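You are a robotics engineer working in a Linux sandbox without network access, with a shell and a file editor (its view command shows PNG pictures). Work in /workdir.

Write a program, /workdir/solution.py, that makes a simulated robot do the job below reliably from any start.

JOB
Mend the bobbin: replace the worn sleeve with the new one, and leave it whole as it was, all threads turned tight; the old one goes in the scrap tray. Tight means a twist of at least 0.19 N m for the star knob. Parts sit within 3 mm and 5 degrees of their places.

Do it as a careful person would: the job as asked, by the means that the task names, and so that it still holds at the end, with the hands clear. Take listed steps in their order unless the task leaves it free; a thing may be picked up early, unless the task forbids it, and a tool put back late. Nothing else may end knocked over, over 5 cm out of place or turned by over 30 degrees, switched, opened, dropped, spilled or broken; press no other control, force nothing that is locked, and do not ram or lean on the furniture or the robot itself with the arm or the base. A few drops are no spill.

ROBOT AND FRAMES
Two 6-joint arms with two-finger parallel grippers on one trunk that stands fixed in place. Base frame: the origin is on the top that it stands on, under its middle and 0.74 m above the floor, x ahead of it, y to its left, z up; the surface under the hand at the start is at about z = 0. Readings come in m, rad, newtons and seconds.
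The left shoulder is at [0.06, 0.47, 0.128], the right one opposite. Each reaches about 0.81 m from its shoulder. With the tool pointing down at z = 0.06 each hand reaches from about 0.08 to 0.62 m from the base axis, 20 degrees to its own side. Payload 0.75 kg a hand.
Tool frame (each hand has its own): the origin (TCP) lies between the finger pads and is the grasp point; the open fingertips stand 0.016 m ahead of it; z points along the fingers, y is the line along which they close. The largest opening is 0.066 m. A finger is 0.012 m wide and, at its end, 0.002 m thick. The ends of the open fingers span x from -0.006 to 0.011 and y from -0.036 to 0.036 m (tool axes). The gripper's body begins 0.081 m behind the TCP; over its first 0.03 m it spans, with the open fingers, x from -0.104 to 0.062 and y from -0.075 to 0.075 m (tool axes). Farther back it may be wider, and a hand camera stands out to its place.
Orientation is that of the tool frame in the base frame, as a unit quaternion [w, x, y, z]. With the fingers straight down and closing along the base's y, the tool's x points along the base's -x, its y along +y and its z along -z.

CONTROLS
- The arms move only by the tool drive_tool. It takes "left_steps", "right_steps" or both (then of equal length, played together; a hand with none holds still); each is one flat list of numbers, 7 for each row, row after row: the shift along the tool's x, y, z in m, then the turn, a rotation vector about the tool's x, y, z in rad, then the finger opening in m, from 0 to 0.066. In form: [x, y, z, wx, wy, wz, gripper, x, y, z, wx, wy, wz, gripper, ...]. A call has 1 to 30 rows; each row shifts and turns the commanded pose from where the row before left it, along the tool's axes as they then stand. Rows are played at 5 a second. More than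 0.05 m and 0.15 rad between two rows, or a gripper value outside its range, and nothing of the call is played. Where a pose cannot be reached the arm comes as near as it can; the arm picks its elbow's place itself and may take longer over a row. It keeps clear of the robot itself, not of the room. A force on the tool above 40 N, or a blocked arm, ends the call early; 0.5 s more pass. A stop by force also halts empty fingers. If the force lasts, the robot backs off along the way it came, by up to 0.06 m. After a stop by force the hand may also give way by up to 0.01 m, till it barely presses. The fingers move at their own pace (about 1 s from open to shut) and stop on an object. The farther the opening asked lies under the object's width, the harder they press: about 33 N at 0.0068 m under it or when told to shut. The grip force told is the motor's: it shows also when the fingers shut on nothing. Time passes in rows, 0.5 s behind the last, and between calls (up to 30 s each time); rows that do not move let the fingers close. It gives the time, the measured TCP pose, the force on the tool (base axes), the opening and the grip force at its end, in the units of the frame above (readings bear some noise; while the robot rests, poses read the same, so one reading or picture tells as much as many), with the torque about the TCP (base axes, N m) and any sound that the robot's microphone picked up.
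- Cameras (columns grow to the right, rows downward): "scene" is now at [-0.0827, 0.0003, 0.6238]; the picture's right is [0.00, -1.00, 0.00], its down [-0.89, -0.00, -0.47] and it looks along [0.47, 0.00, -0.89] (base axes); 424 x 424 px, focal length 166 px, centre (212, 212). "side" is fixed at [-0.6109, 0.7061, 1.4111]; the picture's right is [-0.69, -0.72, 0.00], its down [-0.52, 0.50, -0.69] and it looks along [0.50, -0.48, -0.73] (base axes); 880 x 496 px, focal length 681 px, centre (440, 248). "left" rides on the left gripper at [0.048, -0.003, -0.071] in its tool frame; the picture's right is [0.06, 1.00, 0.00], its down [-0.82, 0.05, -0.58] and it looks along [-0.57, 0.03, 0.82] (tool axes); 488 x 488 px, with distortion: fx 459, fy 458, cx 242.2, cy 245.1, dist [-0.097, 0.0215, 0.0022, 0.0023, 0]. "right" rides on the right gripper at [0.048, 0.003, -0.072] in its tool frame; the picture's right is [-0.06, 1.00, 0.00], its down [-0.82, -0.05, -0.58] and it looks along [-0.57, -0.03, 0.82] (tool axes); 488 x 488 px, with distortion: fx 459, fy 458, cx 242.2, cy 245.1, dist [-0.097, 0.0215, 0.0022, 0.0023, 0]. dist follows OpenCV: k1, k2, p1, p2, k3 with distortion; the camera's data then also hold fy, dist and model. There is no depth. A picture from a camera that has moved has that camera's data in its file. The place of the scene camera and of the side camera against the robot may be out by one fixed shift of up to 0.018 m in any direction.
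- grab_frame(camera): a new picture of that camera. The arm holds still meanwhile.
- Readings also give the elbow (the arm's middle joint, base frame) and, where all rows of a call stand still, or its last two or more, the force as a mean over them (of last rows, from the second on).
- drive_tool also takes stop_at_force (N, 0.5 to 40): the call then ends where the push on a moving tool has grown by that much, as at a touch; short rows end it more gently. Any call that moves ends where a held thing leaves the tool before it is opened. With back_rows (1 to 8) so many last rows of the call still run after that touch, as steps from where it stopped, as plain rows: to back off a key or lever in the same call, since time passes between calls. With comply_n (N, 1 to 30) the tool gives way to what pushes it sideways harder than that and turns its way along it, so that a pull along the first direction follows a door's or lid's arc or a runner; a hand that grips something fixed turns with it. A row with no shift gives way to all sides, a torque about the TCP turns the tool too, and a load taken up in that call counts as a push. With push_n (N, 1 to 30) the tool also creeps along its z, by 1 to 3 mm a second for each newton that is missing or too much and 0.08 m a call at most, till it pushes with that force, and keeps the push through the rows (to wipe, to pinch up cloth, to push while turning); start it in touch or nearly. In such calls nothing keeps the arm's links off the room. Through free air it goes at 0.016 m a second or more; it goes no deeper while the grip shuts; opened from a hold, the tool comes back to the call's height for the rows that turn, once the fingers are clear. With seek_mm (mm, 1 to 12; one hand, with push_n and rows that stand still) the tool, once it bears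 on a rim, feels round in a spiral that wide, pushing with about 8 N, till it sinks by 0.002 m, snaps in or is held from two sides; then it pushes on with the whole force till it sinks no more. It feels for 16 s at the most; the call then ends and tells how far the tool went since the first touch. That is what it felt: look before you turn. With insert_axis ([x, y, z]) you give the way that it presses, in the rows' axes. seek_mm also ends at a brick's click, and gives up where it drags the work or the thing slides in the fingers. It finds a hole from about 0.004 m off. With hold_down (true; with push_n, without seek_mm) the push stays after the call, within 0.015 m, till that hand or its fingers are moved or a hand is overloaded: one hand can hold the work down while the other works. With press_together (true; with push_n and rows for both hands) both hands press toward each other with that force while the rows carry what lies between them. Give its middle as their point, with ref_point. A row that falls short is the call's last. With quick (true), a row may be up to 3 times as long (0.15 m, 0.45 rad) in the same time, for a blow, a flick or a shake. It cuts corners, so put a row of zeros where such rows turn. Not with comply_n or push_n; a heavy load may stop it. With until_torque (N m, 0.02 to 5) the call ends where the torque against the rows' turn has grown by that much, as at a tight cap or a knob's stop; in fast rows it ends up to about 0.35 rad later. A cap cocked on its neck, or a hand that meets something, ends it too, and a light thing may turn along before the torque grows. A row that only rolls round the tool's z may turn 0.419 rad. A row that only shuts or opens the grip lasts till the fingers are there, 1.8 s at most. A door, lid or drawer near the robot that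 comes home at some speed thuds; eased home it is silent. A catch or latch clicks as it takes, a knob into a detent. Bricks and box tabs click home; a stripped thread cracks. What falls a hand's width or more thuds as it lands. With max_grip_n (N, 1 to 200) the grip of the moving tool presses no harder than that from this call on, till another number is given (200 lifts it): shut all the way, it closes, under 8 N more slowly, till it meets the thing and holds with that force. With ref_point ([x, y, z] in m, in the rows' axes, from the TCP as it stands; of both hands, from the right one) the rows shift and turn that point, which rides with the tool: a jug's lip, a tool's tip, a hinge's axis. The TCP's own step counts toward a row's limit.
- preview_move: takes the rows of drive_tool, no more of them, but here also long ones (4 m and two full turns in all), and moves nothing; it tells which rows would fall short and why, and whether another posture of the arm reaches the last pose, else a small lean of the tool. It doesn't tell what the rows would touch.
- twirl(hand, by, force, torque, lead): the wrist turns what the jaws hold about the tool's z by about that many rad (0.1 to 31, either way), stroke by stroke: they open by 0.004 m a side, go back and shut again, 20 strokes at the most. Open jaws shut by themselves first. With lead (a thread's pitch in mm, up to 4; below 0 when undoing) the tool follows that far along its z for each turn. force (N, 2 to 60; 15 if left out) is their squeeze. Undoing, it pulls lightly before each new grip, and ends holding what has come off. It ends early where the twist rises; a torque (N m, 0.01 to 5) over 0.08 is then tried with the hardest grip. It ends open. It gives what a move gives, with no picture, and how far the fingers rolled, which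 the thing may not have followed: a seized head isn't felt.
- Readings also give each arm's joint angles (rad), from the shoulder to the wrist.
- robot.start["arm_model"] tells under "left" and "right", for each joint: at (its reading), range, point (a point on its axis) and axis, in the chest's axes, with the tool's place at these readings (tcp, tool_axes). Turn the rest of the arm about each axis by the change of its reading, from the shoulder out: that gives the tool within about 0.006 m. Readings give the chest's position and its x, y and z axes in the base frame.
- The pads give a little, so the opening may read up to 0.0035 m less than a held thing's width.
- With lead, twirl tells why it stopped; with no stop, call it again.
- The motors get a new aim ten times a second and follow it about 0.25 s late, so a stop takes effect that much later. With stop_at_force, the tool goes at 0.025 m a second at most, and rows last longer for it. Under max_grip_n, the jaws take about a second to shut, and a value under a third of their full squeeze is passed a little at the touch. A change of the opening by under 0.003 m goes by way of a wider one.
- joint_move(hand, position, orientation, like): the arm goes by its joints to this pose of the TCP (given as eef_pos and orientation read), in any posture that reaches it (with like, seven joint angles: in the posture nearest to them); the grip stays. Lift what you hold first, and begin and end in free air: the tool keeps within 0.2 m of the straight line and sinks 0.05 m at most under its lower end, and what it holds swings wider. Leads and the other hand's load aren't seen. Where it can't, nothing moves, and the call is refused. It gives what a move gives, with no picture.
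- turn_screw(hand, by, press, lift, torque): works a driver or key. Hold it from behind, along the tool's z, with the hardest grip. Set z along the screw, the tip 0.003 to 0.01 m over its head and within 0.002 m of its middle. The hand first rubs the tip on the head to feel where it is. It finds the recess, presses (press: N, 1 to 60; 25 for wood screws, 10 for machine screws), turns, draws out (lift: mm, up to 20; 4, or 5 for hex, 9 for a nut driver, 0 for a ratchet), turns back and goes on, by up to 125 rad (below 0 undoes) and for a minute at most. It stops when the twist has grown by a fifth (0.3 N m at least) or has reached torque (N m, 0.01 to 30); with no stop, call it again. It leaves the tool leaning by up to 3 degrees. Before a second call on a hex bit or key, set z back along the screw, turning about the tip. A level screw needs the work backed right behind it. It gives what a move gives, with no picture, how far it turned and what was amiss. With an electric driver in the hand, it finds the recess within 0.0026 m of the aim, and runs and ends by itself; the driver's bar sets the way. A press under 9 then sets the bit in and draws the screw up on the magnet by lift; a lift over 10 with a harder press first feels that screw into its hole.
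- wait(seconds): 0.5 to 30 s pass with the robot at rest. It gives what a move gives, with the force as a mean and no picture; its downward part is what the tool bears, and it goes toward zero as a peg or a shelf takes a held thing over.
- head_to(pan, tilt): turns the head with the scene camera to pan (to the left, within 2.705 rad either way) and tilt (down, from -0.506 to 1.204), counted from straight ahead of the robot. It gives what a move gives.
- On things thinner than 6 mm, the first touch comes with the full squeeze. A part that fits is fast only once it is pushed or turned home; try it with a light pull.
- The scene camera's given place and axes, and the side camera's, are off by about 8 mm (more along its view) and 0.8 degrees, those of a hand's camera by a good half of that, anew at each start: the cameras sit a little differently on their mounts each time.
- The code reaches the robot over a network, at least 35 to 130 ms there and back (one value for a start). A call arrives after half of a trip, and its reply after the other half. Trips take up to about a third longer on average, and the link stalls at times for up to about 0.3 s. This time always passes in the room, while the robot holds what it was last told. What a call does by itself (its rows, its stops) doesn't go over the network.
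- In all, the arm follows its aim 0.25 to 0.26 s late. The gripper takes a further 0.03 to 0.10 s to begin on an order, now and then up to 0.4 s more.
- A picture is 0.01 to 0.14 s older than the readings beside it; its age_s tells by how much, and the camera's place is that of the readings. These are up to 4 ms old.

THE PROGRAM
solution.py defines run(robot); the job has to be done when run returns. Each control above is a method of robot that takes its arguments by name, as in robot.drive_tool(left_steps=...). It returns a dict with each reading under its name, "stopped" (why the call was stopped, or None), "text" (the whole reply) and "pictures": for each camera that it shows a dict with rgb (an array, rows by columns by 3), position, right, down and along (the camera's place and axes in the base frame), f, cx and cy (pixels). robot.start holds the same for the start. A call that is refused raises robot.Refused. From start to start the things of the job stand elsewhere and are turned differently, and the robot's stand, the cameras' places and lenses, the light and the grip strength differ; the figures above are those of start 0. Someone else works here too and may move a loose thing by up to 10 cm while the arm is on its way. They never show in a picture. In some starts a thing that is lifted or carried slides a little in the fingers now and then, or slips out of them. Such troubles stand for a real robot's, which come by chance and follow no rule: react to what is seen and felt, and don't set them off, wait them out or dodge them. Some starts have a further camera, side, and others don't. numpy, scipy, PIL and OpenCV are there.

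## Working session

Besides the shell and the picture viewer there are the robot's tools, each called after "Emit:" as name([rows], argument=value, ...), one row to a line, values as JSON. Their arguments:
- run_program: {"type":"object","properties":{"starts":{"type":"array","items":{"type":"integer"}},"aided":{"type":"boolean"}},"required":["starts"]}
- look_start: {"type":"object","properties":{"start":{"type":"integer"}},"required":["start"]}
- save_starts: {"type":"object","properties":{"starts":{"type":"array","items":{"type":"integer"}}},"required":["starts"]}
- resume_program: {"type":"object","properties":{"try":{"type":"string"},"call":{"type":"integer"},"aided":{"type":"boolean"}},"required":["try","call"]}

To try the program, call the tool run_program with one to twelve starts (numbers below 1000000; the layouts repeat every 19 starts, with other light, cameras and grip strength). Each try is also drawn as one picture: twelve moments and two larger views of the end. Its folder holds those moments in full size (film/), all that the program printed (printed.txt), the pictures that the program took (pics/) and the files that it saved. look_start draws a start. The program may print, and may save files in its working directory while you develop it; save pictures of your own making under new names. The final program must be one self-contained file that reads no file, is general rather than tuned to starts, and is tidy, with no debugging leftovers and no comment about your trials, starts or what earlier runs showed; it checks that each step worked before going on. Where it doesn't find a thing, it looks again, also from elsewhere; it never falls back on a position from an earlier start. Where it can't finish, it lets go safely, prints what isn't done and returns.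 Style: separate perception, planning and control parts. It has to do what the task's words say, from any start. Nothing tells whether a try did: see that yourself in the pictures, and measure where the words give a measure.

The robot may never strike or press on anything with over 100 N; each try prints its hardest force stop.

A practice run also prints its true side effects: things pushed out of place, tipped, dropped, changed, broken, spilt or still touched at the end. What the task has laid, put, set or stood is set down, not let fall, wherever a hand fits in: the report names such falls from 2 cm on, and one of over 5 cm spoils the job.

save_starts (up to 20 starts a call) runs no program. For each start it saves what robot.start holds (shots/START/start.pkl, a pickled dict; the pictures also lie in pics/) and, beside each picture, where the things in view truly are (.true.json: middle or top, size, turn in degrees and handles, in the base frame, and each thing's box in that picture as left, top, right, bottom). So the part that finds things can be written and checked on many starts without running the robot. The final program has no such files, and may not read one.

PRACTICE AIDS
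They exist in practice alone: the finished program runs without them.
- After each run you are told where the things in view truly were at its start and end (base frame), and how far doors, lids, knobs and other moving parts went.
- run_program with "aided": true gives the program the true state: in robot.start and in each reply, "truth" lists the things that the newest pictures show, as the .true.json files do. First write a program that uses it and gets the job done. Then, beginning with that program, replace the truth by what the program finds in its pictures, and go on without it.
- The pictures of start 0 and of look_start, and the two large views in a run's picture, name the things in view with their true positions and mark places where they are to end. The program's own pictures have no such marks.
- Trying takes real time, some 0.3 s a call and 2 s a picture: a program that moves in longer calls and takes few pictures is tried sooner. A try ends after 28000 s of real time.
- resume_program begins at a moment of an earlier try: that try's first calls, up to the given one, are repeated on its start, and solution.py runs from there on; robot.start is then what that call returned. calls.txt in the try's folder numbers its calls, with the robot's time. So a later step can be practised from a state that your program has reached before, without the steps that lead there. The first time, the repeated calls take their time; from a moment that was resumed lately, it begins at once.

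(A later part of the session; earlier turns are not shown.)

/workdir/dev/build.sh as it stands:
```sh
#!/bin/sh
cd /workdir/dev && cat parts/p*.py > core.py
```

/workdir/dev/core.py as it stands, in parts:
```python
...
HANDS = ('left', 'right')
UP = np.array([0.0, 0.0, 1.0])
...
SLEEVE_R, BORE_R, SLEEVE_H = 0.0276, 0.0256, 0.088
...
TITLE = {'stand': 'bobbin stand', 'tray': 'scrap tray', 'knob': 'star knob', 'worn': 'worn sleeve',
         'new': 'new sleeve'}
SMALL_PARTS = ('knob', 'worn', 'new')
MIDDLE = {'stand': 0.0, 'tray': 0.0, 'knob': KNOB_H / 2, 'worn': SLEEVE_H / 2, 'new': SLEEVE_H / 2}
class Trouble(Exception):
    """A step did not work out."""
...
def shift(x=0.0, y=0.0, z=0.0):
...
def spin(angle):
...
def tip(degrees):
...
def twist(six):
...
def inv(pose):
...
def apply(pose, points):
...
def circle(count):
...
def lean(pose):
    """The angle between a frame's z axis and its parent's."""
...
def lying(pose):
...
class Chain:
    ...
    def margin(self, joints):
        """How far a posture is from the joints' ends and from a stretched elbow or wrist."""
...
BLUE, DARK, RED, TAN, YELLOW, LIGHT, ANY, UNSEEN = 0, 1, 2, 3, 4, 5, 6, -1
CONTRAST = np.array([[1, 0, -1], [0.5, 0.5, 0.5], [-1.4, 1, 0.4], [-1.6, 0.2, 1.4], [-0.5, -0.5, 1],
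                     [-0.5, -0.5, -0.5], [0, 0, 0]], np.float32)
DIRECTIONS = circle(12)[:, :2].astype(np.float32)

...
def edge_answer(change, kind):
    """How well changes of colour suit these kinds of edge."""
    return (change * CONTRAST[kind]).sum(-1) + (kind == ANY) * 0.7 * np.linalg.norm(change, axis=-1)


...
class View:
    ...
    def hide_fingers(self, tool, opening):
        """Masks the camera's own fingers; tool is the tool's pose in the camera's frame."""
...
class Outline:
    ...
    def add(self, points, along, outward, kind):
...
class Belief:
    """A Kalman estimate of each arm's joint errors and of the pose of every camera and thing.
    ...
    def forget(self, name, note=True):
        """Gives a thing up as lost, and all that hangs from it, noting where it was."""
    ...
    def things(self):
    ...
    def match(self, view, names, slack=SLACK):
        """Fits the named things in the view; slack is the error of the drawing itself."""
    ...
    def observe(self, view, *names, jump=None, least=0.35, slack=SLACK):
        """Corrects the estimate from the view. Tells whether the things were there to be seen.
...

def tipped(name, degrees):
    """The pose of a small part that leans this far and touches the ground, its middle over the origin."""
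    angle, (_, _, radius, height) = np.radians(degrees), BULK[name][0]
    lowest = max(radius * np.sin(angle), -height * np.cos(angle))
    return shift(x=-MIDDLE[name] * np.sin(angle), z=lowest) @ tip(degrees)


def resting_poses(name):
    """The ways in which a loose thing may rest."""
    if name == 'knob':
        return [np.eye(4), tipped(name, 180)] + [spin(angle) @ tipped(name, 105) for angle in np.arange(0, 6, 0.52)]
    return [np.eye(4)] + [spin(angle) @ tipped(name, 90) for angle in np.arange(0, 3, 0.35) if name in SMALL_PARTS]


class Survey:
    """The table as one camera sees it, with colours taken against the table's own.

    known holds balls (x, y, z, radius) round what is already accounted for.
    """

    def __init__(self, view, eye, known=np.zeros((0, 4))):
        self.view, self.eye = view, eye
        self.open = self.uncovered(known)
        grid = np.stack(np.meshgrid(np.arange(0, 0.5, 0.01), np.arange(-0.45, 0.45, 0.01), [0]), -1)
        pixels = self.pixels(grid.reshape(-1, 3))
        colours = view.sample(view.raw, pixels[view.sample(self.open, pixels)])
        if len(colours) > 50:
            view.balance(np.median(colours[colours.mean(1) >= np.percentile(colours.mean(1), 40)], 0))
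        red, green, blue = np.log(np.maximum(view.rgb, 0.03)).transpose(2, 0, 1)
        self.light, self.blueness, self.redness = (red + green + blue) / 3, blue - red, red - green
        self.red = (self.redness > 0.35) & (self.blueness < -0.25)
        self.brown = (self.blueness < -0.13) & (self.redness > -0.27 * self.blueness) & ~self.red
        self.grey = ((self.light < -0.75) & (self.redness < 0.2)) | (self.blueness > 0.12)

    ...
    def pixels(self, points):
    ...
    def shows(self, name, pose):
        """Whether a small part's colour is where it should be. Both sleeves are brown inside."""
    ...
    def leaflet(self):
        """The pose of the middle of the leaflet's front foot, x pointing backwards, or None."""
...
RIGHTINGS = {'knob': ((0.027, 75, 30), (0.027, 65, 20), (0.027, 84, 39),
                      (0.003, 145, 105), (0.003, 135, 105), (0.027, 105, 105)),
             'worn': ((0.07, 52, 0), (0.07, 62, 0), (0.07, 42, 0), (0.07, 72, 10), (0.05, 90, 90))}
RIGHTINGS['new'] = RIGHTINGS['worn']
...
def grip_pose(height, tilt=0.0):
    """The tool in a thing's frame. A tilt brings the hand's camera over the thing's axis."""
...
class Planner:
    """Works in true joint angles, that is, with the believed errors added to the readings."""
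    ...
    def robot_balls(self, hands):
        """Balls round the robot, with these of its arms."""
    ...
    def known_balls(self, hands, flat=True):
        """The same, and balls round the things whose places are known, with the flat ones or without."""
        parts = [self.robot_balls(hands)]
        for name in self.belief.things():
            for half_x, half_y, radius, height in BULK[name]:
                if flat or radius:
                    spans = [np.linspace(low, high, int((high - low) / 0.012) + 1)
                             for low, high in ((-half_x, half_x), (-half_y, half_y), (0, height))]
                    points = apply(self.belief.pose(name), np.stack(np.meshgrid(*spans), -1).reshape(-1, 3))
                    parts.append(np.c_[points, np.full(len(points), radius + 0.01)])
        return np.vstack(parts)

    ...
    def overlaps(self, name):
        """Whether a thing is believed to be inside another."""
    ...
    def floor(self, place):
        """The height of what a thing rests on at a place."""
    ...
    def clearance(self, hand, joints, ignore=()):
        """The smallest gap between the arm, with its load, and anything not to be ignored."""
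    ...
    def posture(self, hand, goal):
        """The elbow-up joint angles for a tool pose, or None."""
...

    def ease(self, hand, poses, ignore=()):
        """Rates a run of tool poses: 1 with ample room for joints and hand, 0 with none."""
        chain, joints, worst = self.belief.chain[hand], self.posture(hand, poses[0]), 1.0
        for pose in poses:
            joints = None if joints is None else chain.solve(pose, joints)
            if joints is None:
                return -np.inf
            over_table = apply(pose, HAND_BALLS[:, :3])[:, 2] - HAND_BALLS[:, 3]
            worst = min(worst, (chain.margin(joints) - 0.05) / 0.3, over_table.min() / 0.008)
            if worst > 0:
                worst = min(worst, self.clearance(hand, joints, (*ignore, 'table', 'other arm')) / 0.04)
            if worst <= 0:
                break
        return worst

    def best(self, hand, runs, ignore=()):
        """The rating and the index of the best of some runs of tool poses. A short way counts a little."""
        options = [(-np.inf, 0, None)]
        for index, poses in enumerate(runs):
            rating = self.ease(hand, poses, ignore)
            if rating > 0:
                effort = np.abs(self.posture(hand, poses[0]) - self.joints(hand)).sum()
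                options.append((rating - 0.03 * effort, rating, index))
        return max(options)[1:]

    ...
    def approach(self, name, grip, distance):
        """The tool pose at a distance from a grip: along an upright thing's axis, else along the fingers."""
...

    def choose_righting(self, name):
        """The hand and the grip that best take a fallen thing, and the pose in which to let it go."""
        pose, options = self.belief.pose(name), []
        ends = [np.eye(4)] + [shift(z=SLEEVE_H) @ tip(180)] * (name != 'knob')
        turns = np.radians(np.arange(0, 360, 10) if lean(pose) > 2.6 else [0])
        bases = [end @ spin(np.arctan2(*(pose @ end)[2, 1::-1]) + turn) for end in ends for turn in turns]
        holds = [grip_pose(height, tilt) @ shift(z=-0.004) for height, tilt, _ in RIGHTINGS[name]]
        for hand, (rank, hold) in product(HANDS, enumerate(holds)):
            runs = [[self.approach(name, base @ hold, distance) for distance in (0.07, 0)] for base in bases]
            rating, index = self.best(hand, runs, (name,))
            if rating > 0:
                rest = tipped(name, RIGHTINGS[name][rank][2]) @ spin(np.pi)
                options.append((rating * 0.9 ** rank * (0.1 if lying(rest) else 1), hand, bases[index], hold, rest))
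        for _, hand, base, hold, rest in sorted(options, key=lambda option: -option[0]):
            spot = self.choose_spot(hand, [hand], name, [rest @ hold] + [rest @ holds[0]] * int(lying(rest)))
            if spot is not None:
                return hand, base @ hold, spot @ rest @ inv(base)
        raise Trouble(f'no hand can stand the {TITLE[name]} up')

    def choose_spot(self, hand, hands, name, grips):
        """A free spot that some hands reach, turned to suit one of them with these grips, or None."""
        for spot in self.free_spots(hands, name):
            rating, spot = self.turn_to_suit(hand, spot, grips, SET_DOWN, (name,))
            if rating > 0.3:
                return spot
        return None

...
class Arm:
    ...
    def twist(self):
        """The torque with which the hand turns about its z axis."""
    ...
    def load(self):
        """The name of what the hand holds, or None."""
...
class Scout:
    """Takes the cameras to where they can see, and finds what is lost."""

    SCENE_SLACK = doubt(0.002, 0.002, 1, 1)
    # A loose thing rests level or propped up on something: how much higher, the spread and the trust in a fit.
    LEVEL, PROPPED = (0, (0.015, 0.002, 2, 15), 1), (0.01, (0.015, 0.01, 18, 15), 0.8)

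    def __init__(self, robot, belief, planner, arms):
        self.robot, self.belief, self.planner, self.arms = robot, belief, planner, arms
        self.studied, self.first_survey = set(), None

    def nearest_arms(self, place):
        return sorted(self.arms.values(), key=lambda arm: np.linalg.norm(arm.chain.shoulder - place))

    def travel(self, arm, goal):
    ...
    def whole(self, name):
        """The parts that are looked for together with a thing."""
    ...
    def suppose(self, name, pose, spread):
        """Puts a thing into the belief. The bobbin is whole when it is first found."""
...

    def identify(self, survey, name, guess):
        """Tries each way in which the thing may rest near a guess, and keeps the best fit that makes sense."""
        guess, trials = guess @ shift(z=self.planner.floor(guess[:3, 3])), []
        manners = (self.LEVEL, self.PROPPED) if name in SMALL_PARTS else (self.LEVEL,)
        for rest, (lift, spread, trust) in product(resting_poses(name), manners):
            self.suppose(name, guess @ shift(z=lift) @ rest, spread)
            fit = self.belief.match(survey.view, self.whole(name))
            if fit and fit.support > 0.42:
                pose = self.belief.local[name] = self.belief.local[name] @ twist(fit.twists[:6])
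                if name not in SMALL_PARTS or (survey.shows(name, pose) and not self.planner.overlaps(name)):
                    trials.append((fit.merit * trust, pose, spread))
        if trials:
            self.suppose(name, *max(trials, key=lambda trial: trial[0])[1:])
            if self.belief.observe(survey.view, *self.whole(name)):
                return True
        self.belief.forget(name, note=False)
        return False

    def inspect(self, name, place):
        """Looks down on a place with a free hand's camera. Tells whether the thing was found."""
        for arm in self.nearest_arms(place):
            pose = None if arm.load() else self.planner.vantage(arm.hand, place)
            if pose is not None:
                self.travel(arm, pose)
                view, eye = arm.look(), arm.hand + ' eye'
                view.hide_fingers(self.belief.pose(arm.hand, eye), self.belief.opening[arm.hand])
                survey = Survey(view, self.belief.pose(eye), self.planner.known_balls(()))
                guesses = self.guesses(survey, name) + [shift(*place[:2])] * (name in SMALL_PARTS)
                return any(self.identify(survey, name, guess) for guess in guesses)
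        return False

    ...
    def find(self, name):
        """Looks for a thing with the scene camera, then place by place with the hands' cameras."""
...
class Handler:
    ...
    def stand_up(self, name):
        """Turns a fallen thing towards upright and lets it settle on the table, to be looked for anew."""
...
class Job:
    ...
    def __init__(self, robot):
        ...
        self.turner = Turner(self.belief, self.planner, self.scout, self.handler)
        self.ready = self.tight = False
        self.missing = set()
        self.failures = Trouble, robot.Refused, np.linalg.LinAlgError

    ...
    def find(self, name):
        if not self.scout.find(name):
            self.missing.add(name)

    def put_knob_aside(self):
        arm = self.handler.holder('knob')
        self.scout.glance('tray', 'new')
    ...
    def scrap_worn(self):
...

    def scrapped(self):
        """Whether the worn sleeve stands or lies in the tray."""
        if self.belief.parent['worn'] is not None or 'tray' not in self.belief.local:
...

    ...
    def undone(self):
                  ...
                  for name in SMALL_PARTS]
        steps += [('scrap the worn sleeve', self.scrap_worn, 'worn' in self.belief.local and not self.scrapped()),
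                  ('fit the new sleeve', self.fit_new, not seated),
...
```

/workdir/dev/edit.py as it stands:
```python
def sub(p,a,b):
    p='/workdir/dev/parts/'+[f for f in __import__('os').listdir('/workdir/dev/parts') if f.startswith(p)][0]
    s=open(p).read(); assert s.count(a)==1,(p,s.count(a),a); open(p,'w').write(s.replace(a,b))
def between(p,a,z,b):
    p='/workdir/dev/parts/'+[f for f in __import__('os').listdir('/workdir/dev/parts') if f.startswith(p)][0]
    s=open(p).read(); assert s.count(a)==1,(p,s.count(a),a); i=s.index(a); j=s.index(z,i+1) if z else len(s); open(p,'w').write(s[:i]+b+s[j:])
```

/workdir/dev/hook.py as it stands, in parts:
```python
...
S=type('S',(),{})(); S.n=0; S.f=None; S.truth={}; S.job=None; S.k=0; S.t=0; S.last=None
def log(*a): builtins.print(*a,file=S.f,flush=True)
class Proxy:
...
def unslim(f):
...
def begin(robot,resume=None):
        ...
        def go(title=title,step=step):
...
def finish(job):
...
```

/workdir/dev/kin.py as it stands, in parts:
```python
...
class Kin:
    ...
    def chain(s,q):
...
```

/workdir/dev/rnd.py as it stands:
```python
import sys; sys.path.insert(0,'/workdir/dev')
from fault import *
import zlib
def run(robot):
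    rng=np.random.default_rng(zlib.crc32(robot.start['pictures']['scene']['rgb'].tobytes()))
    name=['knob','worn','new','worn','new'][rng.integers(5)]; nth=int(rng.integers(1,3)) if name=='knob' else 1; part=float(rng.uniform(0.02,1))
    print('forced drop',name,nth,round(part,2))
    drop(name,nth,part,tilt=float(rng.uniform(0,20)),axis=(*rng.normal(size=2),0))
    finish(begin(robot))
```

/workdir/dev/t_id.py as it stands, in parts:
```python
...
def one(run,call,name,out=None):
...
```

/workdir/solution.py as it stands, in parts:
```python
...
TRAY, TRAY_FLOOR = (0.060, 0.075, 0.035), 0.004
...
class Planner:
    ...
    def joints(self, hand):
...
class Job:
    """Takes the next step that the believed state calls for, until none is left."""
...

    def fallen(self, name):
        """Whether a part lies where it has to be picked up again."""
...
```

View /workdir/pics/m.png

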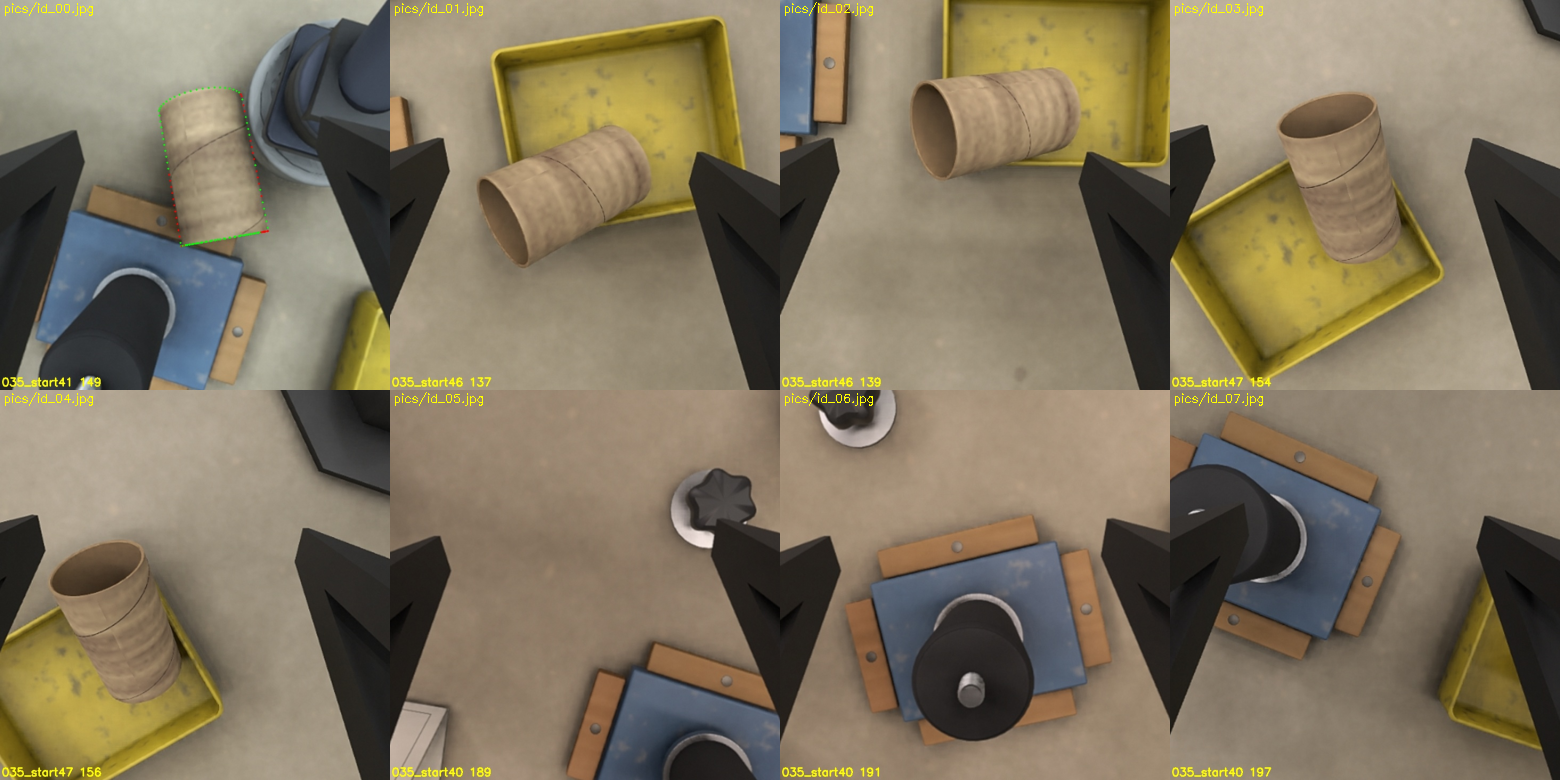

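```bash
cd /workdir; export OMP_NUM_THREADS=1 OPENBLAS_NUM_THREADS=1; python3 - <<'E'
import sys; sys.path.insert(0,'dev')
from edit import *
sub('p1','''    """How well changes of colour suit these kinds of edge."""
    return (change * CONTRAST[kind]).sum(-1) + (kind == ANY) * 0.7 * np.linalg.norm(change, axis=-1)
''','''    """How well changes of colour suit these kinds of edge. Tan may border on the yellow tray too."""
    answer = (change * CONTRAST[kind]).sum(-1) + (kind == ANY) * 0.7 * np.linalg.norm(change, axis=-1)
    return np.where(kind == TAN, np.maximum(answer, change @ TAN_TO_YELLOW), answer)
''')
sub('p1','''DIRECTIONS = circle(12)''','''TAN_TO_YELLOW = np.array([-0.8, 1.6, -1.0], np.float32)
DIRECTIONS = circle(12)''')
sub('p4','''        """The same, and balls round the things whose places are known, with the flat ones or without."""
        parts = [self.robot_balls(hands)]
        for name in self.belief.things():
''','''        """The same, and balls round the known things but the open tray, with the flat ones or without."""
        parts = [self.robot_balls(hands)]
        for name in set(self.belief.things()) - {'tray'}:
''')
E
dev/build.sh
rm -f pics/id_*; python3 dev/t_id.py 035_start41 149 worn 035_start46 137 worn 035_start46 139 worn 035_start47 154 worn 035_start47 156 worn 035_start46 142 worn 035_start47 159 worn ; python3 dev/mont.py pics/m.png 4 0.8 pics/id_*.jpg
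```

```text
035_start41 149 worn True guesses 2 6.8s mid [ 0.066 -0.058  0.037] lean 79 sup 0.51 n 140
035_start46 137 worn True guesses 2 7.2s mid [0.205 0.111 0.051] lean 119 sup 0.60 n 140
035_start46 139 worn False guesses 2 12.1s
035_start47 154 worn True guesses 2 11.0s mid [0.137 0.197 0.049] lean 121 sup 0.65 n 140
035_start47 156 worn True guesses 2 5.8s mid [0.16  0.202 0.062] lean 86 sup 0.48 n 88Traceback (most recent call last):
  File "/workdir/dev/t_id.py", line 25, in <module>
    for i in range(0,len(a),3): one(a[i],int(a[i+1]),a[i+2],f'/workdir/pics/id_{i//3:02d}.jpg')
                                ~~~^^^^^^^^^^^^^^^^^^^^^^^^^^^^^^^^^^^^^^^^^^^^^^^^^^^^^^^^^^^^
  File "/workdir/dev/t_id.py", line 7, in one
    f=sorted(glob.glob(f'/workdir/runs/{run}/fit/{call:03d}_*{name}.pkl'))[0]
      ~~~~~~~~~~~~~~~~~~~~~~~~~~~~~~~~~~~~~~~~~~~~~~~~~~~~~~~~~~~~~~~~~~~~^^^
IndexError: list index out of range
```

```bash
cd /workdir; export OMP_NUM_THREADS=1 OPENBLAS_NUM_THREADS=1; python3 - <<'E'
import sys; sys.path.insert(0,'dev')
from edit import *
between('p6','    def identify(self, survey, name, guess):','    def inspect(self','''    def identify(self, survey, name, guess):
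        """Tries each way in which the thing may rest near a guess, and keeps the best fit that makes sense."""
        guess, trials = guess @ shift(z=self.planner.floor(guess[:3, 3])), []
        for rest, play in resting_poses(name):
            spread = 0.015, 8e-4 * play, play, 15
            self.suppose(name, guess @ rest, spread)
            fit = self.belief.match(survey.view, self.whole(name))
            if fit and fit.support > 0.42:
                pose = self.belief.local[name] = guess @ rest @ twist(fit.twists[:6])
                if name not in SMALL_PARTS or (survey.shows(name, pose) and not self.planner.overlaps(name)):
                    trials.append((fit.merit - 0.5 * play, pose, spread))
        if trials:
            self.suppose(name, *max(trials, key=lambda trial: trial[0])[1:])
            if self.belief.observe(survey.view, *self.whole(name)):
                return True
        self.belief.forget(name, note=False)
        return False

''')
sub('p6','''    # A loose thing rests level or propped up on something: how much higher, the spread and the trust in a fit.
    LEVEL, PROPPED = (0, (0.015, 0.002, 2, 15), 1), (0.01, (0.015, 0.01, 18, 15), 0.8)
''','')
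between('p3','def resting_poses(name):','class Survey:','''def resting_poses(name):
    """The ways in which a loose thing may rest, each with the play of its lean."""
    return [(spin(np.radians(angle)) @ tipped(name, degrees), play) for degrees, play in LEANS.get(name, [(0, 2)])
            for angle in (range(0, 360, 30) if degrees % 180 else [0])]


''')
sub('p3','''def tipped(name, degrees):''','''# How a small part may lean, and give or take how much, in degrees: on level ground or propped up on something.
LEANS = {'knob': ((0, 2), (105, 2), (180, 2), (0, 14), (105, 14), (180, 14)),
         'worn': ((0, 2), (90, 2), (0, 12), (58, 10), (80, 8))}
LEANS['new'] = LEANS['worn']


def tipped(name, degrees):''')
E
dev/build.sh
rm -f pics/id_*; ls runs/035_start46/fit | grep worn.pkl | cut -c1-3 | uniq | tr '\n' ' ';  ls runs/035_start47/fit | grep worn.pkl | cut -c1-3 | uniq | tr '\n' ' '; python3 dev/t_id.py 035_start41 149 worn 035_start46 137 worn 035_start46 139 worn 035_start47 154 worn 035_start47 156 worn 035_start40 189 new 035_start40 191 new 035_start40 197 new ; python3 dev/mont.py pics/m.png 4 0.8 pics/id_*.jpg
```

```text
013 016 019 022 024 027 033 039 044 049 054 060 065 071 076 082 098 101 103 106 108 110 112 114 116 118 120 137 139 141 143 145 147 149 152 154 156 158 164 166 170 174 177 179 181 184 186 188 015 017 020 023 025 028 034 042 050 057 064 069 076 084 091 098 114 117 119 125 127 129 131 133 135 137 154 156 158 160 162 164 166 169 171 173 175 181 183 187 192 195 197 200 202 206 035_start41 149 worn True guesses 2 10.8s mid [ 0.066 -0.058  0.037] lean 79 sup 0.50 n 140
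035_start46 137 worn True guesses 2 10.8s mid [0.205 0.112 0.049] lean 62 sup 0.60 n 140
035_start46 139 worn False guesses 2 19.9s
035_start47 154 worn True guesses 2 10.4s mid [0.138 0.197 0.047] lean 60 sup 0.63 n 140
035_start47 156 worn True guesses 2 10.0s mid [0.139 0.196 0.046] lean 60 sup 0.62 n 140
035_start40 189 new False guesses 1 10.5s
035_start40 191 new False guesses 1 9.2s
035_start40 197 new False guesses 1 9.9s
```

```bash
cd /workdir; export OMP_NUM_THREADS=1 OPENBLAS_NUM_THREADS=1; cat > dev/t_id2.py <<'E'
from t_id import *
import t_id
m=Belief.match
def match(self,view,names,slack=Belief.SLACK):
    f=m(self,view,names,slack)
    if f and f.support>0.3:
        P=self.local[names[0]]@twist(f.twists[:6]); builtins.print('  ',f'{f.support:.2f} {f.merit:.0f} n {len(f.weight)}',apply(P,UP*MIDDLE[names[0]]).round(3),round(np.degrees(lean(P))))
    return f
Belief.match=match
sh=Survey.shows
def shows(self,n,p):
    r=sh(self,n,p); builtins.print('     shows',r)
    o=np.zeros(self.red.shape+(3,),np.uint8); o[self.brown]=(0,128,255); o[self.red]=(0,0,255); o[self.grey]=(255,255,255); cv2.imwrite('/workdir/pics/mask.png',o)
    return r
Survey.shows=shows
i=Scout.identify
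def ident(self,s,n,g): builtins.print('guess',g[:3,3]); return i(self,s,n,g)
Scout.identify=ident
one(sys.argv[1],int(sys.argv[2]),sys.argv[3])
E
cd dev; python3 t_id2.py 035_start46 139 worn | head -50
```

```text
guess [0.2153 0.0954 0.    ]
   0.39 8 n 140 [0.187 0.106 0.056] 67
   0.40 4 n 140 [0.185 0.106 0.051] 67
   0.57 35 n 140 [0.205 0.111 0.05 ] 61
     shows False
   0.58 37 n 140 [0.205 0.111 0.05 ] 61
     shows False
   0.36 -1 n 140 [0.187 0.127 0.04 ] 91
   0.33 -5 n 94 [0.202 0.108 0.036] 77
   0.37 4 n 90 [0.203 0.109 0.041] 77
   0.33 1 n 88 [0.205 0.109 0.041] 76
   0.36 -0 n 140 [0.205 0.11  0.049] 65
guess [0.2558 0.1021 0.    ]
   0.30 -12 n 140 [0.205 0.111 0.051] 68
   0.56 24 n 140 [0.204 0.112 0.048] 62
     shows False
   0.56 25 n 140 [0.204 0.112 0.048] 62
     shows False
   0.35 -9 n 90 [0.203 0.108 0.04 ] 79
   0.31 -11 n 88 [0.206 0.108 0.035] 80
   0.33 -14 n 140 [0.205 0.111 0.045] 66
035_start46 139 worn False guesses 2 18.6s
```

```bash
cd /workdir; export OMP_NUM_THREADS=1; python3 dev/mont.py pics/m.png 2 0.8 pics/mask.png pics/id_02.jpg
```

```text
(no output)
```

View /workdir/pics/m.png

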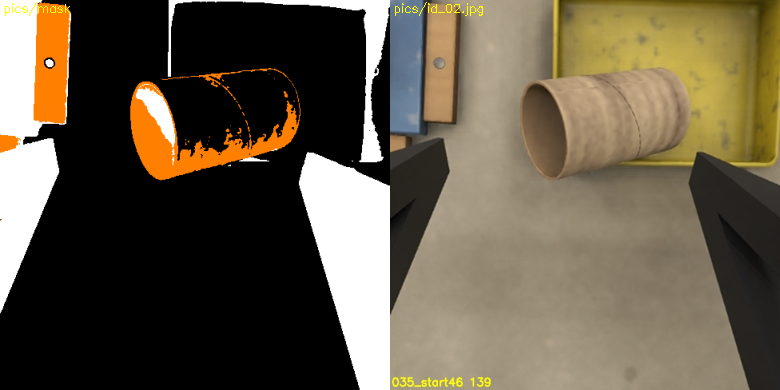

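```bash
cd /workdir/dev; export OMP_NUM_THREADS=1 OPENBLAS_NUM_THREADS=1; cat > t_c2.py <<'E'
from t_id import *
def col(run,call,mid,name='worn'):
    f=sorted(glob.glob(f'/workdir/runs/{run}/fit/{call:03d}_*{name}.pkl'))[0]
    b,v,names,slack=unslim(f); b.forget(name,note=False); pl=Planner(b); eye=v.camera+' eye'
    v.hide_fingers(b.pose(v.camera,eye),b.opening[v.camera]); sv=Survey(v,b.pose(eye),pl.known_balls(()))
    c=sv.pixels(np.array([mid]))[0].astype(int); yy,xx=np.mgrid[:488,:488]; m=((xx-c[0])**2+(yy-c[1])**2<35**2)&(v.hidden==0)
    t=sv.open&((xx-c[0])**2+(yy-c[1])**2>130**2)&(sv.blueness>-0.4)&(sv.light>-0.6)
    P=lambda a,m:np.percentile(a[m],[3,20,50,80,97]).round(2)
    builtins.print(run,call,'sleeve blue',P(sv.blueness,m),'red',P(sv.redness,m),'| table blue',P(sv.blueness,t),'red',P(sv.redness,t))
for c in (137,139,141,143): col('035_start46',c,[0.205,0.111,0.05])
for c in (154,156,158): col('035_start47',c,[0.138,0.197,0.05])
col('035_start41',149,[0.066,-0.058,0.037])
E
python3 t_c2.py
```

```text
035_start46 137 sleeve blue [-0.17 -0.14 -0.13 -0.12 -0.11] red [0.06 0.07 0.08 0.09 0.1 ] | table blue [-0.04  0.02  0.04  0.05  0.07] red [-0.02 -0.01 -0.01 -0.    0.01]
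035_start46 139 sleeve blue [-0.13 -0.12 -0.11 -0.1  -0.08] red [0.06 0.07 0.07 0.08 0.09] | table blue [0.02 0.04 0.06 0.07 0.08] red [-0.02 -0.01 -0.01 -0.    0.01]
035_start46 141 sleeve blue [-0.18 -0.16 -0.14 -0.13 -0.12] red [0.06 0.07 0.08 0.1  0.11] | table blue [-0.04  0.02  0.04  0.06  0.07] red [-0.02 -0.01 -0.01 -0.    0.01]
035_start46 143 sleeve blue [-0.19 -0.15 -0.14 -0.12 -0.11] red [0.06 0.06 0.07 0.09 0.12] | table blue [-0.01  0.03  0.05  0.06  0.07] red [-0.02 -0.02 -0.01 -0.01  0.  ]
035_start47 154 sleeve blue [-0.17 -0.15 -0.15 -0.14 -0.12] red [0.06 0.08 0.09 0.1  0.12] | table blue [0.   0.02 0.06 0.08 0.09] red [-0.02 -0.01 -0.01  0.    0.01]
035_start47 156 sleeve blue [-0.2  -0.18 -0.18 -0.17 -0.15] red [0.07 0.08 0.09 0.1  0.12] | table blue [-0.02  0.02  0.05  0.06  0.07] red [-0.02 -0.01 -0.01 -0.    0.01]
035_start47 158 sleeve blue [-0.18 -0.17 -0.16 -0.14 -0.11] red [0.06 0.07 0.09 0.11 0.12] | table blue [-0.02  0.01  0.03  0.05  0.07] red [-0.02 -0.01 -0.01  0.    0.01]
035_start41 149 sleeve blue [-0.19 -0.17 -0.16 -0.14 -0.14] red [0.07 0.07 0.08 0.09 0.11] | table blue [-0.02  0.    0.01  0.02  0.02] red [-0.01 -0.01 -0.   -0.    0.01]
```

```bash
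cd /workdir; export OMP_NUM_THREADS=1 OPENBLAS_NUM_THREADS=1; python3 - <<'E'
import sys; sys.path.insert(0,'dev')
from edit import *
sub('p3','''        if len(colours) > 50:
''','''        colours = colours[colours[:, 2] > 0.5 * colours[:, 1]]
        if len(colours) > 50:
''')
sub('p3','(self.blueness < -0.13) & (self.redness > -0.27','(self.blueness < -0.11) & (self.redness > -0.27')
E
dev/build.sh; cd dev; python3 t_c2.py | cut -c1-150; python3 t_id.py 035_start46 139 worn 035_start46 141 worn 035_start47 158 worn
cat > t_50.py <<'E'
from hook import *
S.f=open('/dev/null','w')
job,_,_=pickle.load(open('/workdir/runs/035_start50/ck_05_stand_the_star_knob_up.pkl','rb'))
pl=job.planner; b=job.belief; name='knob'; pose=b.pose(name)
builtins.print(pose.round(3),pl.leaflet.round(3),apply(inv(pl.leaflet),apply(pose,UP*0.016)))
base=spin(np.arctan2(*pose[2,1::-1]))
for flip in (0,np.pi):
  for h,t in ((0.027,45),(0.027,65),(0.027,75),(0.027,90),(0.027,105),(0.027,120),(0.027,135),(0.003,120),(0.003,135),(0.003,145),(0.003,160)):
    g=base@grip_pose(h,t)@shift(z=-0.004)@spin(flip); out=[]
    for hand in HANDS:
        for d in (0.07,0):
            P=pl.approach(name,g,d); j=pl.posture(hand,P)
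            out.append(None if j is None else (round(float(b.chain[hand].margin(j)),2),round(float(pl.clearance(hand,j,(name,'other arm'))*1e3))))
    builtins.print(round(flip),h,t,out)
E
python3 t_50.py
```

```text
035_start46 137 sleeve blue [-0.19 -0.17 -0.16 -0.14 -0.13] red [0.07 0.07 0.08 0.09 0.11] | table blue [-0.06 -0.    0.01  0.03  0.04] red [-0.01 -0.
035_start46 139 sleeve blue [-0.17 -0.16 -0.15 -0.13 -0.12] red [0.06 0.07 0.07 0.08 0.09] | table blue [-0.02  0.    0.02  0.03  0.04] red [-0.02 -0.
035_start46 141 sleeve blue [-0.2  -0.18 -0.17 -0.15 -0.14] red [0.07 0.07 0.09 0.1  0.12] | table blue [-0.06  0.    0.02  0.04  0.05] red [-0.01 -0.
035_start46 143 sleeve blue [-0.23 -0.19 -0.17 -0.16 -0.15] red [0.06 0.07 0.08 0.1  0.13] | table blue [-0.04 -0.01  0.02  0.02  0.03] red [-0.01 -0.
035_start47 154 sleeve blue [-0.21 -0.2  -0.2  -0.19 -0.17] red [0.06 0.08 0.09 0.1  0.12] | table blue [-0.05 -0.02  0.02  0.03  0.04] red [-0.02 -0.
035_start47 156 sleeve blue [-0.24 -0.22 -0.21 -0.21 -0.19] red [0.08 0.09 0.1  0.11 0.12] | table blue [-0.05 -0.01  0.01  0.02  0.03] red [-0.01 -0.
035_start47 158 sleeve blue [-0.2  -0.18 -0.18 -0.16 -0.13] red [0.05 0.06 0.09 0.1  0.11] | table blue [-0.04 -0.01  0.01  0.04  0.05] red [-0.02 -0.
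035_start41 149 sleeve blue [-0.19 -0.17 -0.16 -0.15 -0.14] red [0.06 0.07 0.08 0.09 0.11] | table blue [-0.02  0.    0.01  0.02  0.02] red [-0.01 -0.
035_start46 139 worn True guesses 2 10.1s mid [0.205 0.111 0.05 ] lean 61 sup 0.58 n 140
035_start46 141 worn True guesses 2 10.6s mid [0.205 0.11  0.05 ] lean 62 sup 0.64 n 103
035_start47 158 worn True guesses 2 10.7s mid [0.138 0.197 0.048] lean 60 sup 0.66 n 140
[[-0.245 -0.19   0.951  0.371]
 [-0.069  0.982  0.179 -0.368]
 [-0.967 -0.022 -0.253  0.025]
 [ 0.     0.     0.     1.   ]] [[ 0.954  0.301  0.     0.405]
 [-0.301  0.954  0.    -0.417]
 [ 0.     0.     1.     0.   ]
 [ 0.     0.     0.     1.   ]] [-0.0334  0.0433  0.0212]
0 0.027 45 [None, None, (-0.22, -146), (-0.01, -127)]
0 0.027 65 [None, None, (-0.0, -97), (-0.01, -84)]
0 0.027 75 [None, None, (-0.0, -69), (-0.01, -67)]
0 0.027 90 [None, None, (0.01, -25), (0.0, -40)]
0 0.027 105 [None, None, (0.03, 18), (0.03, -12)]
0 0.027 120 [None, None, (0.1, 36), (0.11, -11)]
0 0.027 135 [None, None, (0.27, 20), (0.03, -33)]
0 0.003 120 [None, None, (0.11, 42), (0.13, -6)]
0 0.003 135 [None, None, (0.32, 17), (0.04, -26)]
0 0.003 145 [None, None, (0.11, 2), (-0.33, -27)]
0 0.003 160 [None, None, (0.17, -23), (0.26, -34)]
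3 0.027 45 [None, None, (-0.22, -153), (0.12, -145)]
3 0.027 65 [None, None, (0.24, -134), (0.49, -121)]
3 0.027 75 [None, None, (0.45, -107), (0.69, -105)]
3 0.027 90 [None, None, (0.76, -62), (0.87, -77)]
3 0.027 105 [None, None, (0.97, -15), (0.74, -46)]
3 0.027 120 [None, None, (0.63, 30), (0.39, -13)]
3 0.027 135 [None, None, (0.28, 15), (0.03, -10)]
3 0.003 120 [None, None, (0.65, 42), (0.4, -12)]
3 0.003 135 [None, None, (0.32, 18), (0.04, -24)]
3 0.003 145 [None, None, (0.11, 3), (-0.33, -31)]
3 0.003 160 [None, None, (0.17, -14), (0.04, -37)]
```

```bash
cd /workdir; export OMP_NUM_THREADS=1 OPENBLAS_NUM_THREADS=1; python3 - <<'E'
import sys; sys.path.insert(0,'dev')
from edit import *
sub('p4',"(0.003, 145, 105), (0.003, 135, 105), (0.027, 105, 105)),","(0.003, 145, 105), (0.003, 135, 105), (0.003, 120, 105), (0.027, 105, 105)),")
sub('p4',"(0.07, 72, 10), (0.05, 90, 90))}","(0.07, 72, 10), (0.05, 90, 90), (0.07, 90, 90))}")
sub('p4','''    def ease(self, hand, poses, ignore=()):
        """Rates a run of tool poses: 1 with ample room for joints and hand, 0 with none."""''','''    def ease(self, hand, poses, ignore=(), overlap=0.0):
        """Rates a run of tool poses: 1 with ample room for joints and hand, 0 with none but the overlap."""''')
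sub('p4',"worst = min(worst, self.clearance(hand, joints, (*ignore, 'table', 'other arm')) / 0.04)","worst = min(worst, (self.clearance(hand, joints, (*ignore, 'table', 'other arm')) + overlap) / 0.04)")
sub('p4',"def best(self, hand, runs, ignore=()):","def best(self, hand, runs, ignore=(), overlap=0.0):")
sub('p4',"rating = self.ease(hand, poses, ignore)\n","rating = self.ease(hand, poses, ignore, overlap)\n")
between('p4','    def choose_righting(self, name):','    def choose_spot','''    def choose_righting(self, name):
        """The hand and the grip that best take a fallen thing, and the pose in which to let it go.

        Where it has rolled against something, the balls round the hand may overlap that a little.
        """
        pose, options = self.belief.pose(name), []
        ends = [np.eye(4)] + [shift(z=SLEEVE_H) @ tip(180)] * (name != 'knob')
        turns = np.radians(np.arange(0, 360, 10) if lean(pose) > 2.6 else [0])
        bases = [end @ spin(np.arctan2(*(pose @ end)[2, 1::-1]) + turn) for end in ends for turn in turns]
        holds = [grip_pose(height, tilt) @ shift(z=-0.004) for height, tilt, _ in RIGHTINGS[name]]
        for hand, (rank, hold), overlap in product(HANDS, enumerate(holds), (0, 0.015)):
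            runs = [[self.approach(name, base @ hold, distance) for distance in (0.07, 0)] for base in bases]
            rating, index = self.best(hand, runs, (name,), overlap)
            if rating > 0:
                rest = tipped(name, RIGHTINGS[name][rank][2]) @ spin(np.pi)
                rating *= 0.9 ** rank * (0.1 if lying(rest) and not overlap else 1)
                options.append(((overlap, -rating), hand, bases[index], hold, rest))
        for _, hand, base, hold, rest in sorted(options, key=lambda option: option[0]):
            spot = self.choose_spot(hand, [hand], name, [rest @ hold] + [rest @ holds[0]] * int(lying(rest)))
            if spot is not None:
                return hand, base @ hold, spot @ rest @ inv(base)
        raise Trouble(f'no hand can stand the {TITLE[name]} up')

''')
sub('p6','''        self.ready = self.tight = False
''','''        self.ready = self.tight = self.worn_fell = False
''')
sub('p6','''        if not self.scout.find(name):
            self.missing.add(name)
''','''        if not self.scout.find(name):
            self.missing.add(name)
        elif name == 'worn':
            self.worn_fell = True
''')
sub('p6','''    def scrapped(self):
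''','''    def retake_worn(self):
        """A worn sleeve that fell is taken up again to be set down properly, even out of the tray."""
        self.worn_fell = False
        if lying(self.belief.pose('worn')):
            self.handler.stand_up('worn')
        else:
            self.scrap_worn()

    def scrapped(self):
''')
sub('p6','''        steps += [('scrap the worn sleeve', self''','''        steps += [('take the worn sleeve up again', self.retake_worn, self.worn_fell and 'worn' in self.belief.local),
                  ('scrap the worn sleeve', self''')
E
dev/build.sh; cd dev; cat > t_r.py <<'E'
from t_id import *
def plan(b,pl,name):
    t0=time.time()
    try:
        hand,grip,spot=pl.choose_righting(name); P=pl.approach(name,grip,0); j=pl.posture(hand,P)
        builtins.print('  ',hand,'tool lean',round(180-np.degrees(lean(P))),'grip z',grip[2,3].round(3),'clear',round(pl.clearance(hand,j,(name,'other arm'))*1e3),'margin',round(b.chain[hand].margin(j),2),'spot',spot[:3,3].round(3),round(np.degrees(lean(spot))),f'{time.time()-t0:.1f}s')
    except Trouble as e: builtins.print('  ',e)
if __name__=='__main__':
  for a in (('035_start41',149),('035_start46',137),('035_start47',154)):
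    b,pl,ok=one(*a,'worn'); plan(b,pl,'worn')
  job,_,_=pickle.load(open('/workdir/runs/035_start50/ck_05_stand_the_star_knob_up.pkl','rb')); plan(job.belief,job.planner,'knob')
E
python3 t_r.py
```

```text
035_start41 149 worn True guesses 2 10.7s mid [ 0.065 -0.058  0.037] lean 79 sup 0.51 n 140
   right tool lean 7 grip z 0.071 clear -15 margin 0.82 spot [ 0.058 -0.187  0.005] 10 0.3s
035_start46 137 worn True guesses 2 10.1s mid [0.205 0.112 0.049] lean 62 sup 0.60 n 140
   right tool lean 10 grip z 0.072 clear 13 margin 0.42 spot [ 0.064 -0.184  0.   ] 0 0.3s
035_start47 154 worn True guesses 2 9.8s mid [0.138 0.197 0.047] lean 60 sup 0.63 n 140
   left tool lean 8 grip z 0.072 clear 12 margin 0.78 spot [0.345 0.095 0.   ] 0 0.4s
   right tool lean 15 grip z 0.001 clear -6 margin 0.13 spot [ 0.341 -0.182  0.026] 105 0.3s
```

```bash
cd /workdir; cat > dev/res.py <<'E'
import sys,glob,re; sys.path.insert(0,'/workdir/dev')
from fault import *
def checkpoint(robot):
    best=(9,None)
    for f in sorted(glob.glob('/workdir/runs/*/log.txt'))[::-1][:80]:
        for m in re.finditer(r'=== checkpoint (\S+) at call (\d+) t=(\S+)',open(f).read()):
            if abs(float(m[3])-robot.start['time_s'])<0.25:
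                p=os.path.dirname(f)+f'/ck_{m[1]}.pkl'; job=pickle.load(open(p,'rb'))[0]
                d=sum(np.abs(np.array(robot.start[h+'_joint angles'])[job.belief.chain[h].moving]-job.belief.joints[h]).sum() for h in HANDS)
                if d<=best[0]: best=(d,p)
    print('resuming',best); return best[1]
def run(robot):
    job=begin(robot,checkpoint(robot))
    for k,v in vars(Job.__new__(Job)).items(): pass
    if not hasattr(job,'worn_fell'): job.worn_fell=False
    finish(job)
E
cp dev/res.py solution.py
```

```text
(no output)
```

Emit:
resume_program(try="035_start46", call=131, aided=true)

```text
start 46: the program ran to its end; ended at 841 s after 251 calls; force stops 0; side effects: drum sleeve old was dropped, not set down; picture: runs/036_start46/film.png
truly, at the start (base frame, m): new sleeve middle [0.234, -0.214, 0.044], turned 86.0 degrees; star knob middle [0.165, -0.08, 0.135], turned -90.0 degrees; worn sleeve middle [0.165, -0.08, 0.074], turned -90.0 degrees; drum scrap top [0.165, 0.15, 0.004], turned -87.0 degrees; leaflet middle [0.502, -0.414, 0.133], turned -109.0 degrees; bobbin stand middle [0.165, -0.08, 0.067], turned -90.0 degrees; leaflet middle [0.409, 0.83, 0.133], turned -90.0 degrees
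truly, at the end (base frame, m): new sleeve middle [0.165, -0.08, 0.074], turned 97.0 degrees; star knob middle [0.165, -0.08, 0.135], turned -140.0 degrees; worn sleeve middle [0.16, 0.154, 0.048], turned -49.0 degrees; drum scrap top [0.165, 0.15, 0.004], turned -87.0 degrees; leaflet middle [0.502, -0.414, 0.133], turned -109.0 degrees
resuming (np.float64(0.009586270887789797), '/workdir/runs/035_start46/ck_05_find_the_worn_sleeve.pkl')
[call 382 t=840.6] END The bobbin is mended.
```

Emit:
resume_program(try="035_start41", call=139, aided=true)

```text
start 41: the program ran to its end; ended at 940 s after 280 calls; force stops 0; side effects: none; picture: runs/037_start41/film.png
truly, at the start (base frame, m): new sleeve middle [0.2, -0.256, 0.044], turned 153.0 degrees; star knob middle [0.165, -0.08, 0.135], turned -90.0 degrees; worn sleeve middle [0.165, -0.08, 0.074], turned -90.0 degrees; drum scrap top [0.165, 0.15, 0.004], turned -87.0 degrees; leaflet middle [0.431, -0.399, 0.133], turned -88.0 degrees; leaflet middle [0.409, 0.83, 0.133], turned -90.0 degrees; bobbin stand middle [0.165, -0.08, 0.067], turned -90.0 degrees
truly, at the end (base frame, m): new sleeve middle [0.165, -0.079, 0.074], turned -88.0 degrees; star knob middle [0.165, -0.079, 0.135], turned -141.0 degrees; worn sleeve middle [0.16, 0.153, 0.048], turned -91.0 degrees; drum scrap top [0.165, 0.15, 0.004], turned -87.0 degrees; leaflet middle [0.431, -0.399, 0.133], turned -88.0 degrees
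resuming (np.float64(0.009454280301268355), '/workdir/runs/035_start41/ck_05_find_the_worn_sleeve.pkl')
[call 213 t=550.6] Could not fit the new sleeve this time: the new sleeve is not where it was
[call 419 t=940.1] END The bobbin is mended.
```

Emit:
resume_program(try="035_start50", call=97, aided=true)

```text
start 50: the program ran to its end; ended at 687 s after 241 calls; force stops 0; side effects: none; picture: runs/038_start50/film.png
truly, at the start (base frame, m): new sleeve middle [0.266, -0.364, 0.044], turned -160.0 degrees; star knob middle [0.215, -0.13, 0.135], turned -90.0 degrees; worn sleeve middle [0.215, -0.13, 0.074], turned -90.0 degrees; drum scrap top [0.215, 0.1, 0.004], turned -87.0 degrees; leaflet middle [0.486, -0.447, 0.133], turned -109.0 degrees; leaflet middle [0.459, 0.78, 0.133], turned -90.0 degrees; bobbin stand middle [0.215, -0.13, 0.067], turned -90.0 degrees
truly, at the end (base frame, m): new sleeve middle [0.216, -0.129, 0.074], turned -150.0 degrees; star knob middle [0.215, -0.129, 0.135], turned 58.0 degrees; worn sleeve middle [0.222, 0.104, 0.048], turned -129.0 degrees; drum scrap top [0.215, 0.1, 0.004], turned -87.0 degrees; leaflet middle [0.486, -0.447, 0.133], turned -109.0 degrees; leaflet middle [0.459, 0.78, 0.133], turned -90.0 degrees
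resuming (np.float64(0.011098128222071136), '/workdir/runs/035_start50/ck_05_stand_the_star_knob_up.pkl')
[call 112 t=262.7] Could not stand the star knob up this time: the right hand was stopped: stopped in row 10 (right hand): the held thing left the tool; the commanded pose is now the measured one
[call 338 t=686.6] END The bobbin is mended.
```

Emit:
resume_program(try="035_start43", call=130, aided=true)

```text
start 43: the program ran to its end; ended at 752 s after 237 calls; force stops 0; side effects: drum sleeve old was dropped, not set down; picture: runs/039_start43/film.png
truly, at the start (base frame, m): new sleeve middle [0.14, -0.119, 0.044], turned -136.0 degrees; star knob middle [0.215, 0.07, 0.135], turned -90.0 degrees; worn sleeve middle [0.215, 0.07, 0.074], turned -90.0 degrees; drum scrap top [0.215, 0.3, 0.004], turned -87.0 degrees; scrap tray middle [0.215, 0.3, 0.018], turned -87.0 degrees; leaflet middle [0.35, -0.312, 0.133], turned -85.0 degrees; bobbin stand middle [0.215, 0.07, 0.067], turned -90.0 degrees
truly, at the end (base frame, m): new sleeve middle [0.216, 0.07, 0.074], turned -117.0 degrees; star knob middle [0.215, 0.07, 0.135], turned 58.0 degrees; worn sleeve middle [0.213, 0.309, 0.048], turned -89.0 degrees; drum scrap top [0.215, 0.3, 0.004], turned -87.0 degrees; leaflet middle [0.35, -0.312, 0.133], turned -85.0 degrees; scrap tray middle [0.215, 0.3, 0.018], turned -87.0 degrees
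resuming (np.float64(0.007060516774221278), '/workdir/runs/035_start43/ck_05_find_the_worn_sleeve.pkl')
[call 367 t=751.5] END The bobbin is mended.
```

```bash
cd /workdir; grep -E "STEP|heard|--> (set_down|touch_down|take)|^      worn.*true" runs/039_start43/log.txt | cut -c1-190 | sed -E 's/ +/ /g' | head -40
```

```text
STEP 01_find_the_worn_sleeve call 130
 worn: [0.2308 0.2921 0.0477] tilt 0.12 yaw 0 | true [0.227, 0.293, 0.048] tilt 0 yaw -90.0
STEP 02_take_the_worn_sleeve_up_again call 135
--> take left worn [0. 0. 0.07]
 worn: [0.2314 0.292 0.0477] tilt 0.08 yaw 0 | true [0.227, 0.293, 0.048] tilt 0 yaw -90.0
 worn: [0.2317 0.2919 0.0477] tilt 0.06 yaw 0 | true [0.227, 0.293, 0.048] tilt 0 yaw -90.0
 worn: [0.2326 0.2914 0.0478] tilt 0.02 yaw 0 | true [0.227, 0.293, 0.048] tilt 0 yaw -90.0
 worn: [0.2327 0.2914 0.0478] tilt 0.03 yaw 0 | in left: [-36.6 0.2 58.3] ax [ 0.519 -0.005 -0.855] | true [0.227, 0.293, 0.048] tilt 0 yaw -89.0
 worn: [0.2308 0.2922 0.0775] tilt 0.29 yaw 0 | in left: [-36.6 0.2 58.3] ax [ 0.52 -0.005 -0.854] | true [0.226, 0.294, 0.077] tilt 0 yaw -89.0
--> set_down left [0.22 0.308 0.004]
--> touch_down left [0.22 0.308 0.004]
 worn: [0.221 0.3078 0.0985] tilt 0.20 yaw -0 | in left: [-36.7 0.2 58.3] ax [ 0.52 -0.006 -0.854] | true [0.216, 0.309, 0.098] tilt 0 yaw -90.0
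 worn: [0.2192 0.3086 0.0582] tilt 0.29 yaw 0 | in left: [-36.6 0.2 58.3] ax [ 0.52 -0.005 -0.854] | true [0.214, 0.31, 0.058] tilt 0 yaw -89.0
 worn: [0.2189 0.3081 0.0479] tilt 0.00 yaw 0 | in left: [-36.2 0.4 56.8] ax [ 0.526 -0.008 -0.85 ] | true [0.213, 0.31, 0.048] tilt 0 yaw -89.0
 worn: [0.2187 0.308 0.0479] tilt 0.01 yaw 0 | true [0.213, 0.309, 0.048] tilt 0 yaw -89.0
STEP 03_fit_the_new_sleeve call 158
--> take right new [0. 0. 0.07]
STEP 04_put_the_star_knob_back call 223
--> take left knob [0. 0. 0.028]
STEP 05_tighten_the_star_knob call 263
```

```bash
cd /workdir; export OMP_NUM_THREADS=1 OPENBLAS_NUM_THREADS=1; python3 - <<'E'
import sys; sys.path.insert(0,'dev')
from edit import *
sub('p6','self.ready = self.tight = self.worn_fell = False','self.ready = self.tight = False')
sub('p6','''        elif name == 'worn':
            self.worn_fell = True
''','')
between('p6','    def retake_worn(self):','    def fallen(self','''    def scrapped(self):
        """Whether the worn sleeve stands or lies in the tray with both its ends."""
        if self.belief.parent['worn'] is not None or 'tray' not in self.belief.local:
            return False
        ends = apply(self.belief.pose('worn', 'tray'), np.outer([0, SLEEVE_H], UP))
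        return (abs(ends[:, :2]) < TRAY[:2]).all() and ends[:, 2].mean() < TRAY_FLOOR + MIDDLE['worn'] + 0.01

''')
sub('p6','''        steps += [('take the worn sleeve up again', self.retake_worn, self.worn_fell and 'worn' in self.belief.local),
                  ('scrap the worn sleeve', self''','''        steps += [('scrap the worn sleeve', self''')
E
dev/build.sh; sed -i "s/name=\['knob','worn','new','worn','new'\]\[rng.integers(5)\]/name=['knob','knob','knob','worn','new','new'][rng.integers(6)]/" dev/rnd.py; cp dev/rnd.py solution.py; rm -rf runs/02[0-9]_*/fit runs/01*/fit
```

```text
(no output)
```

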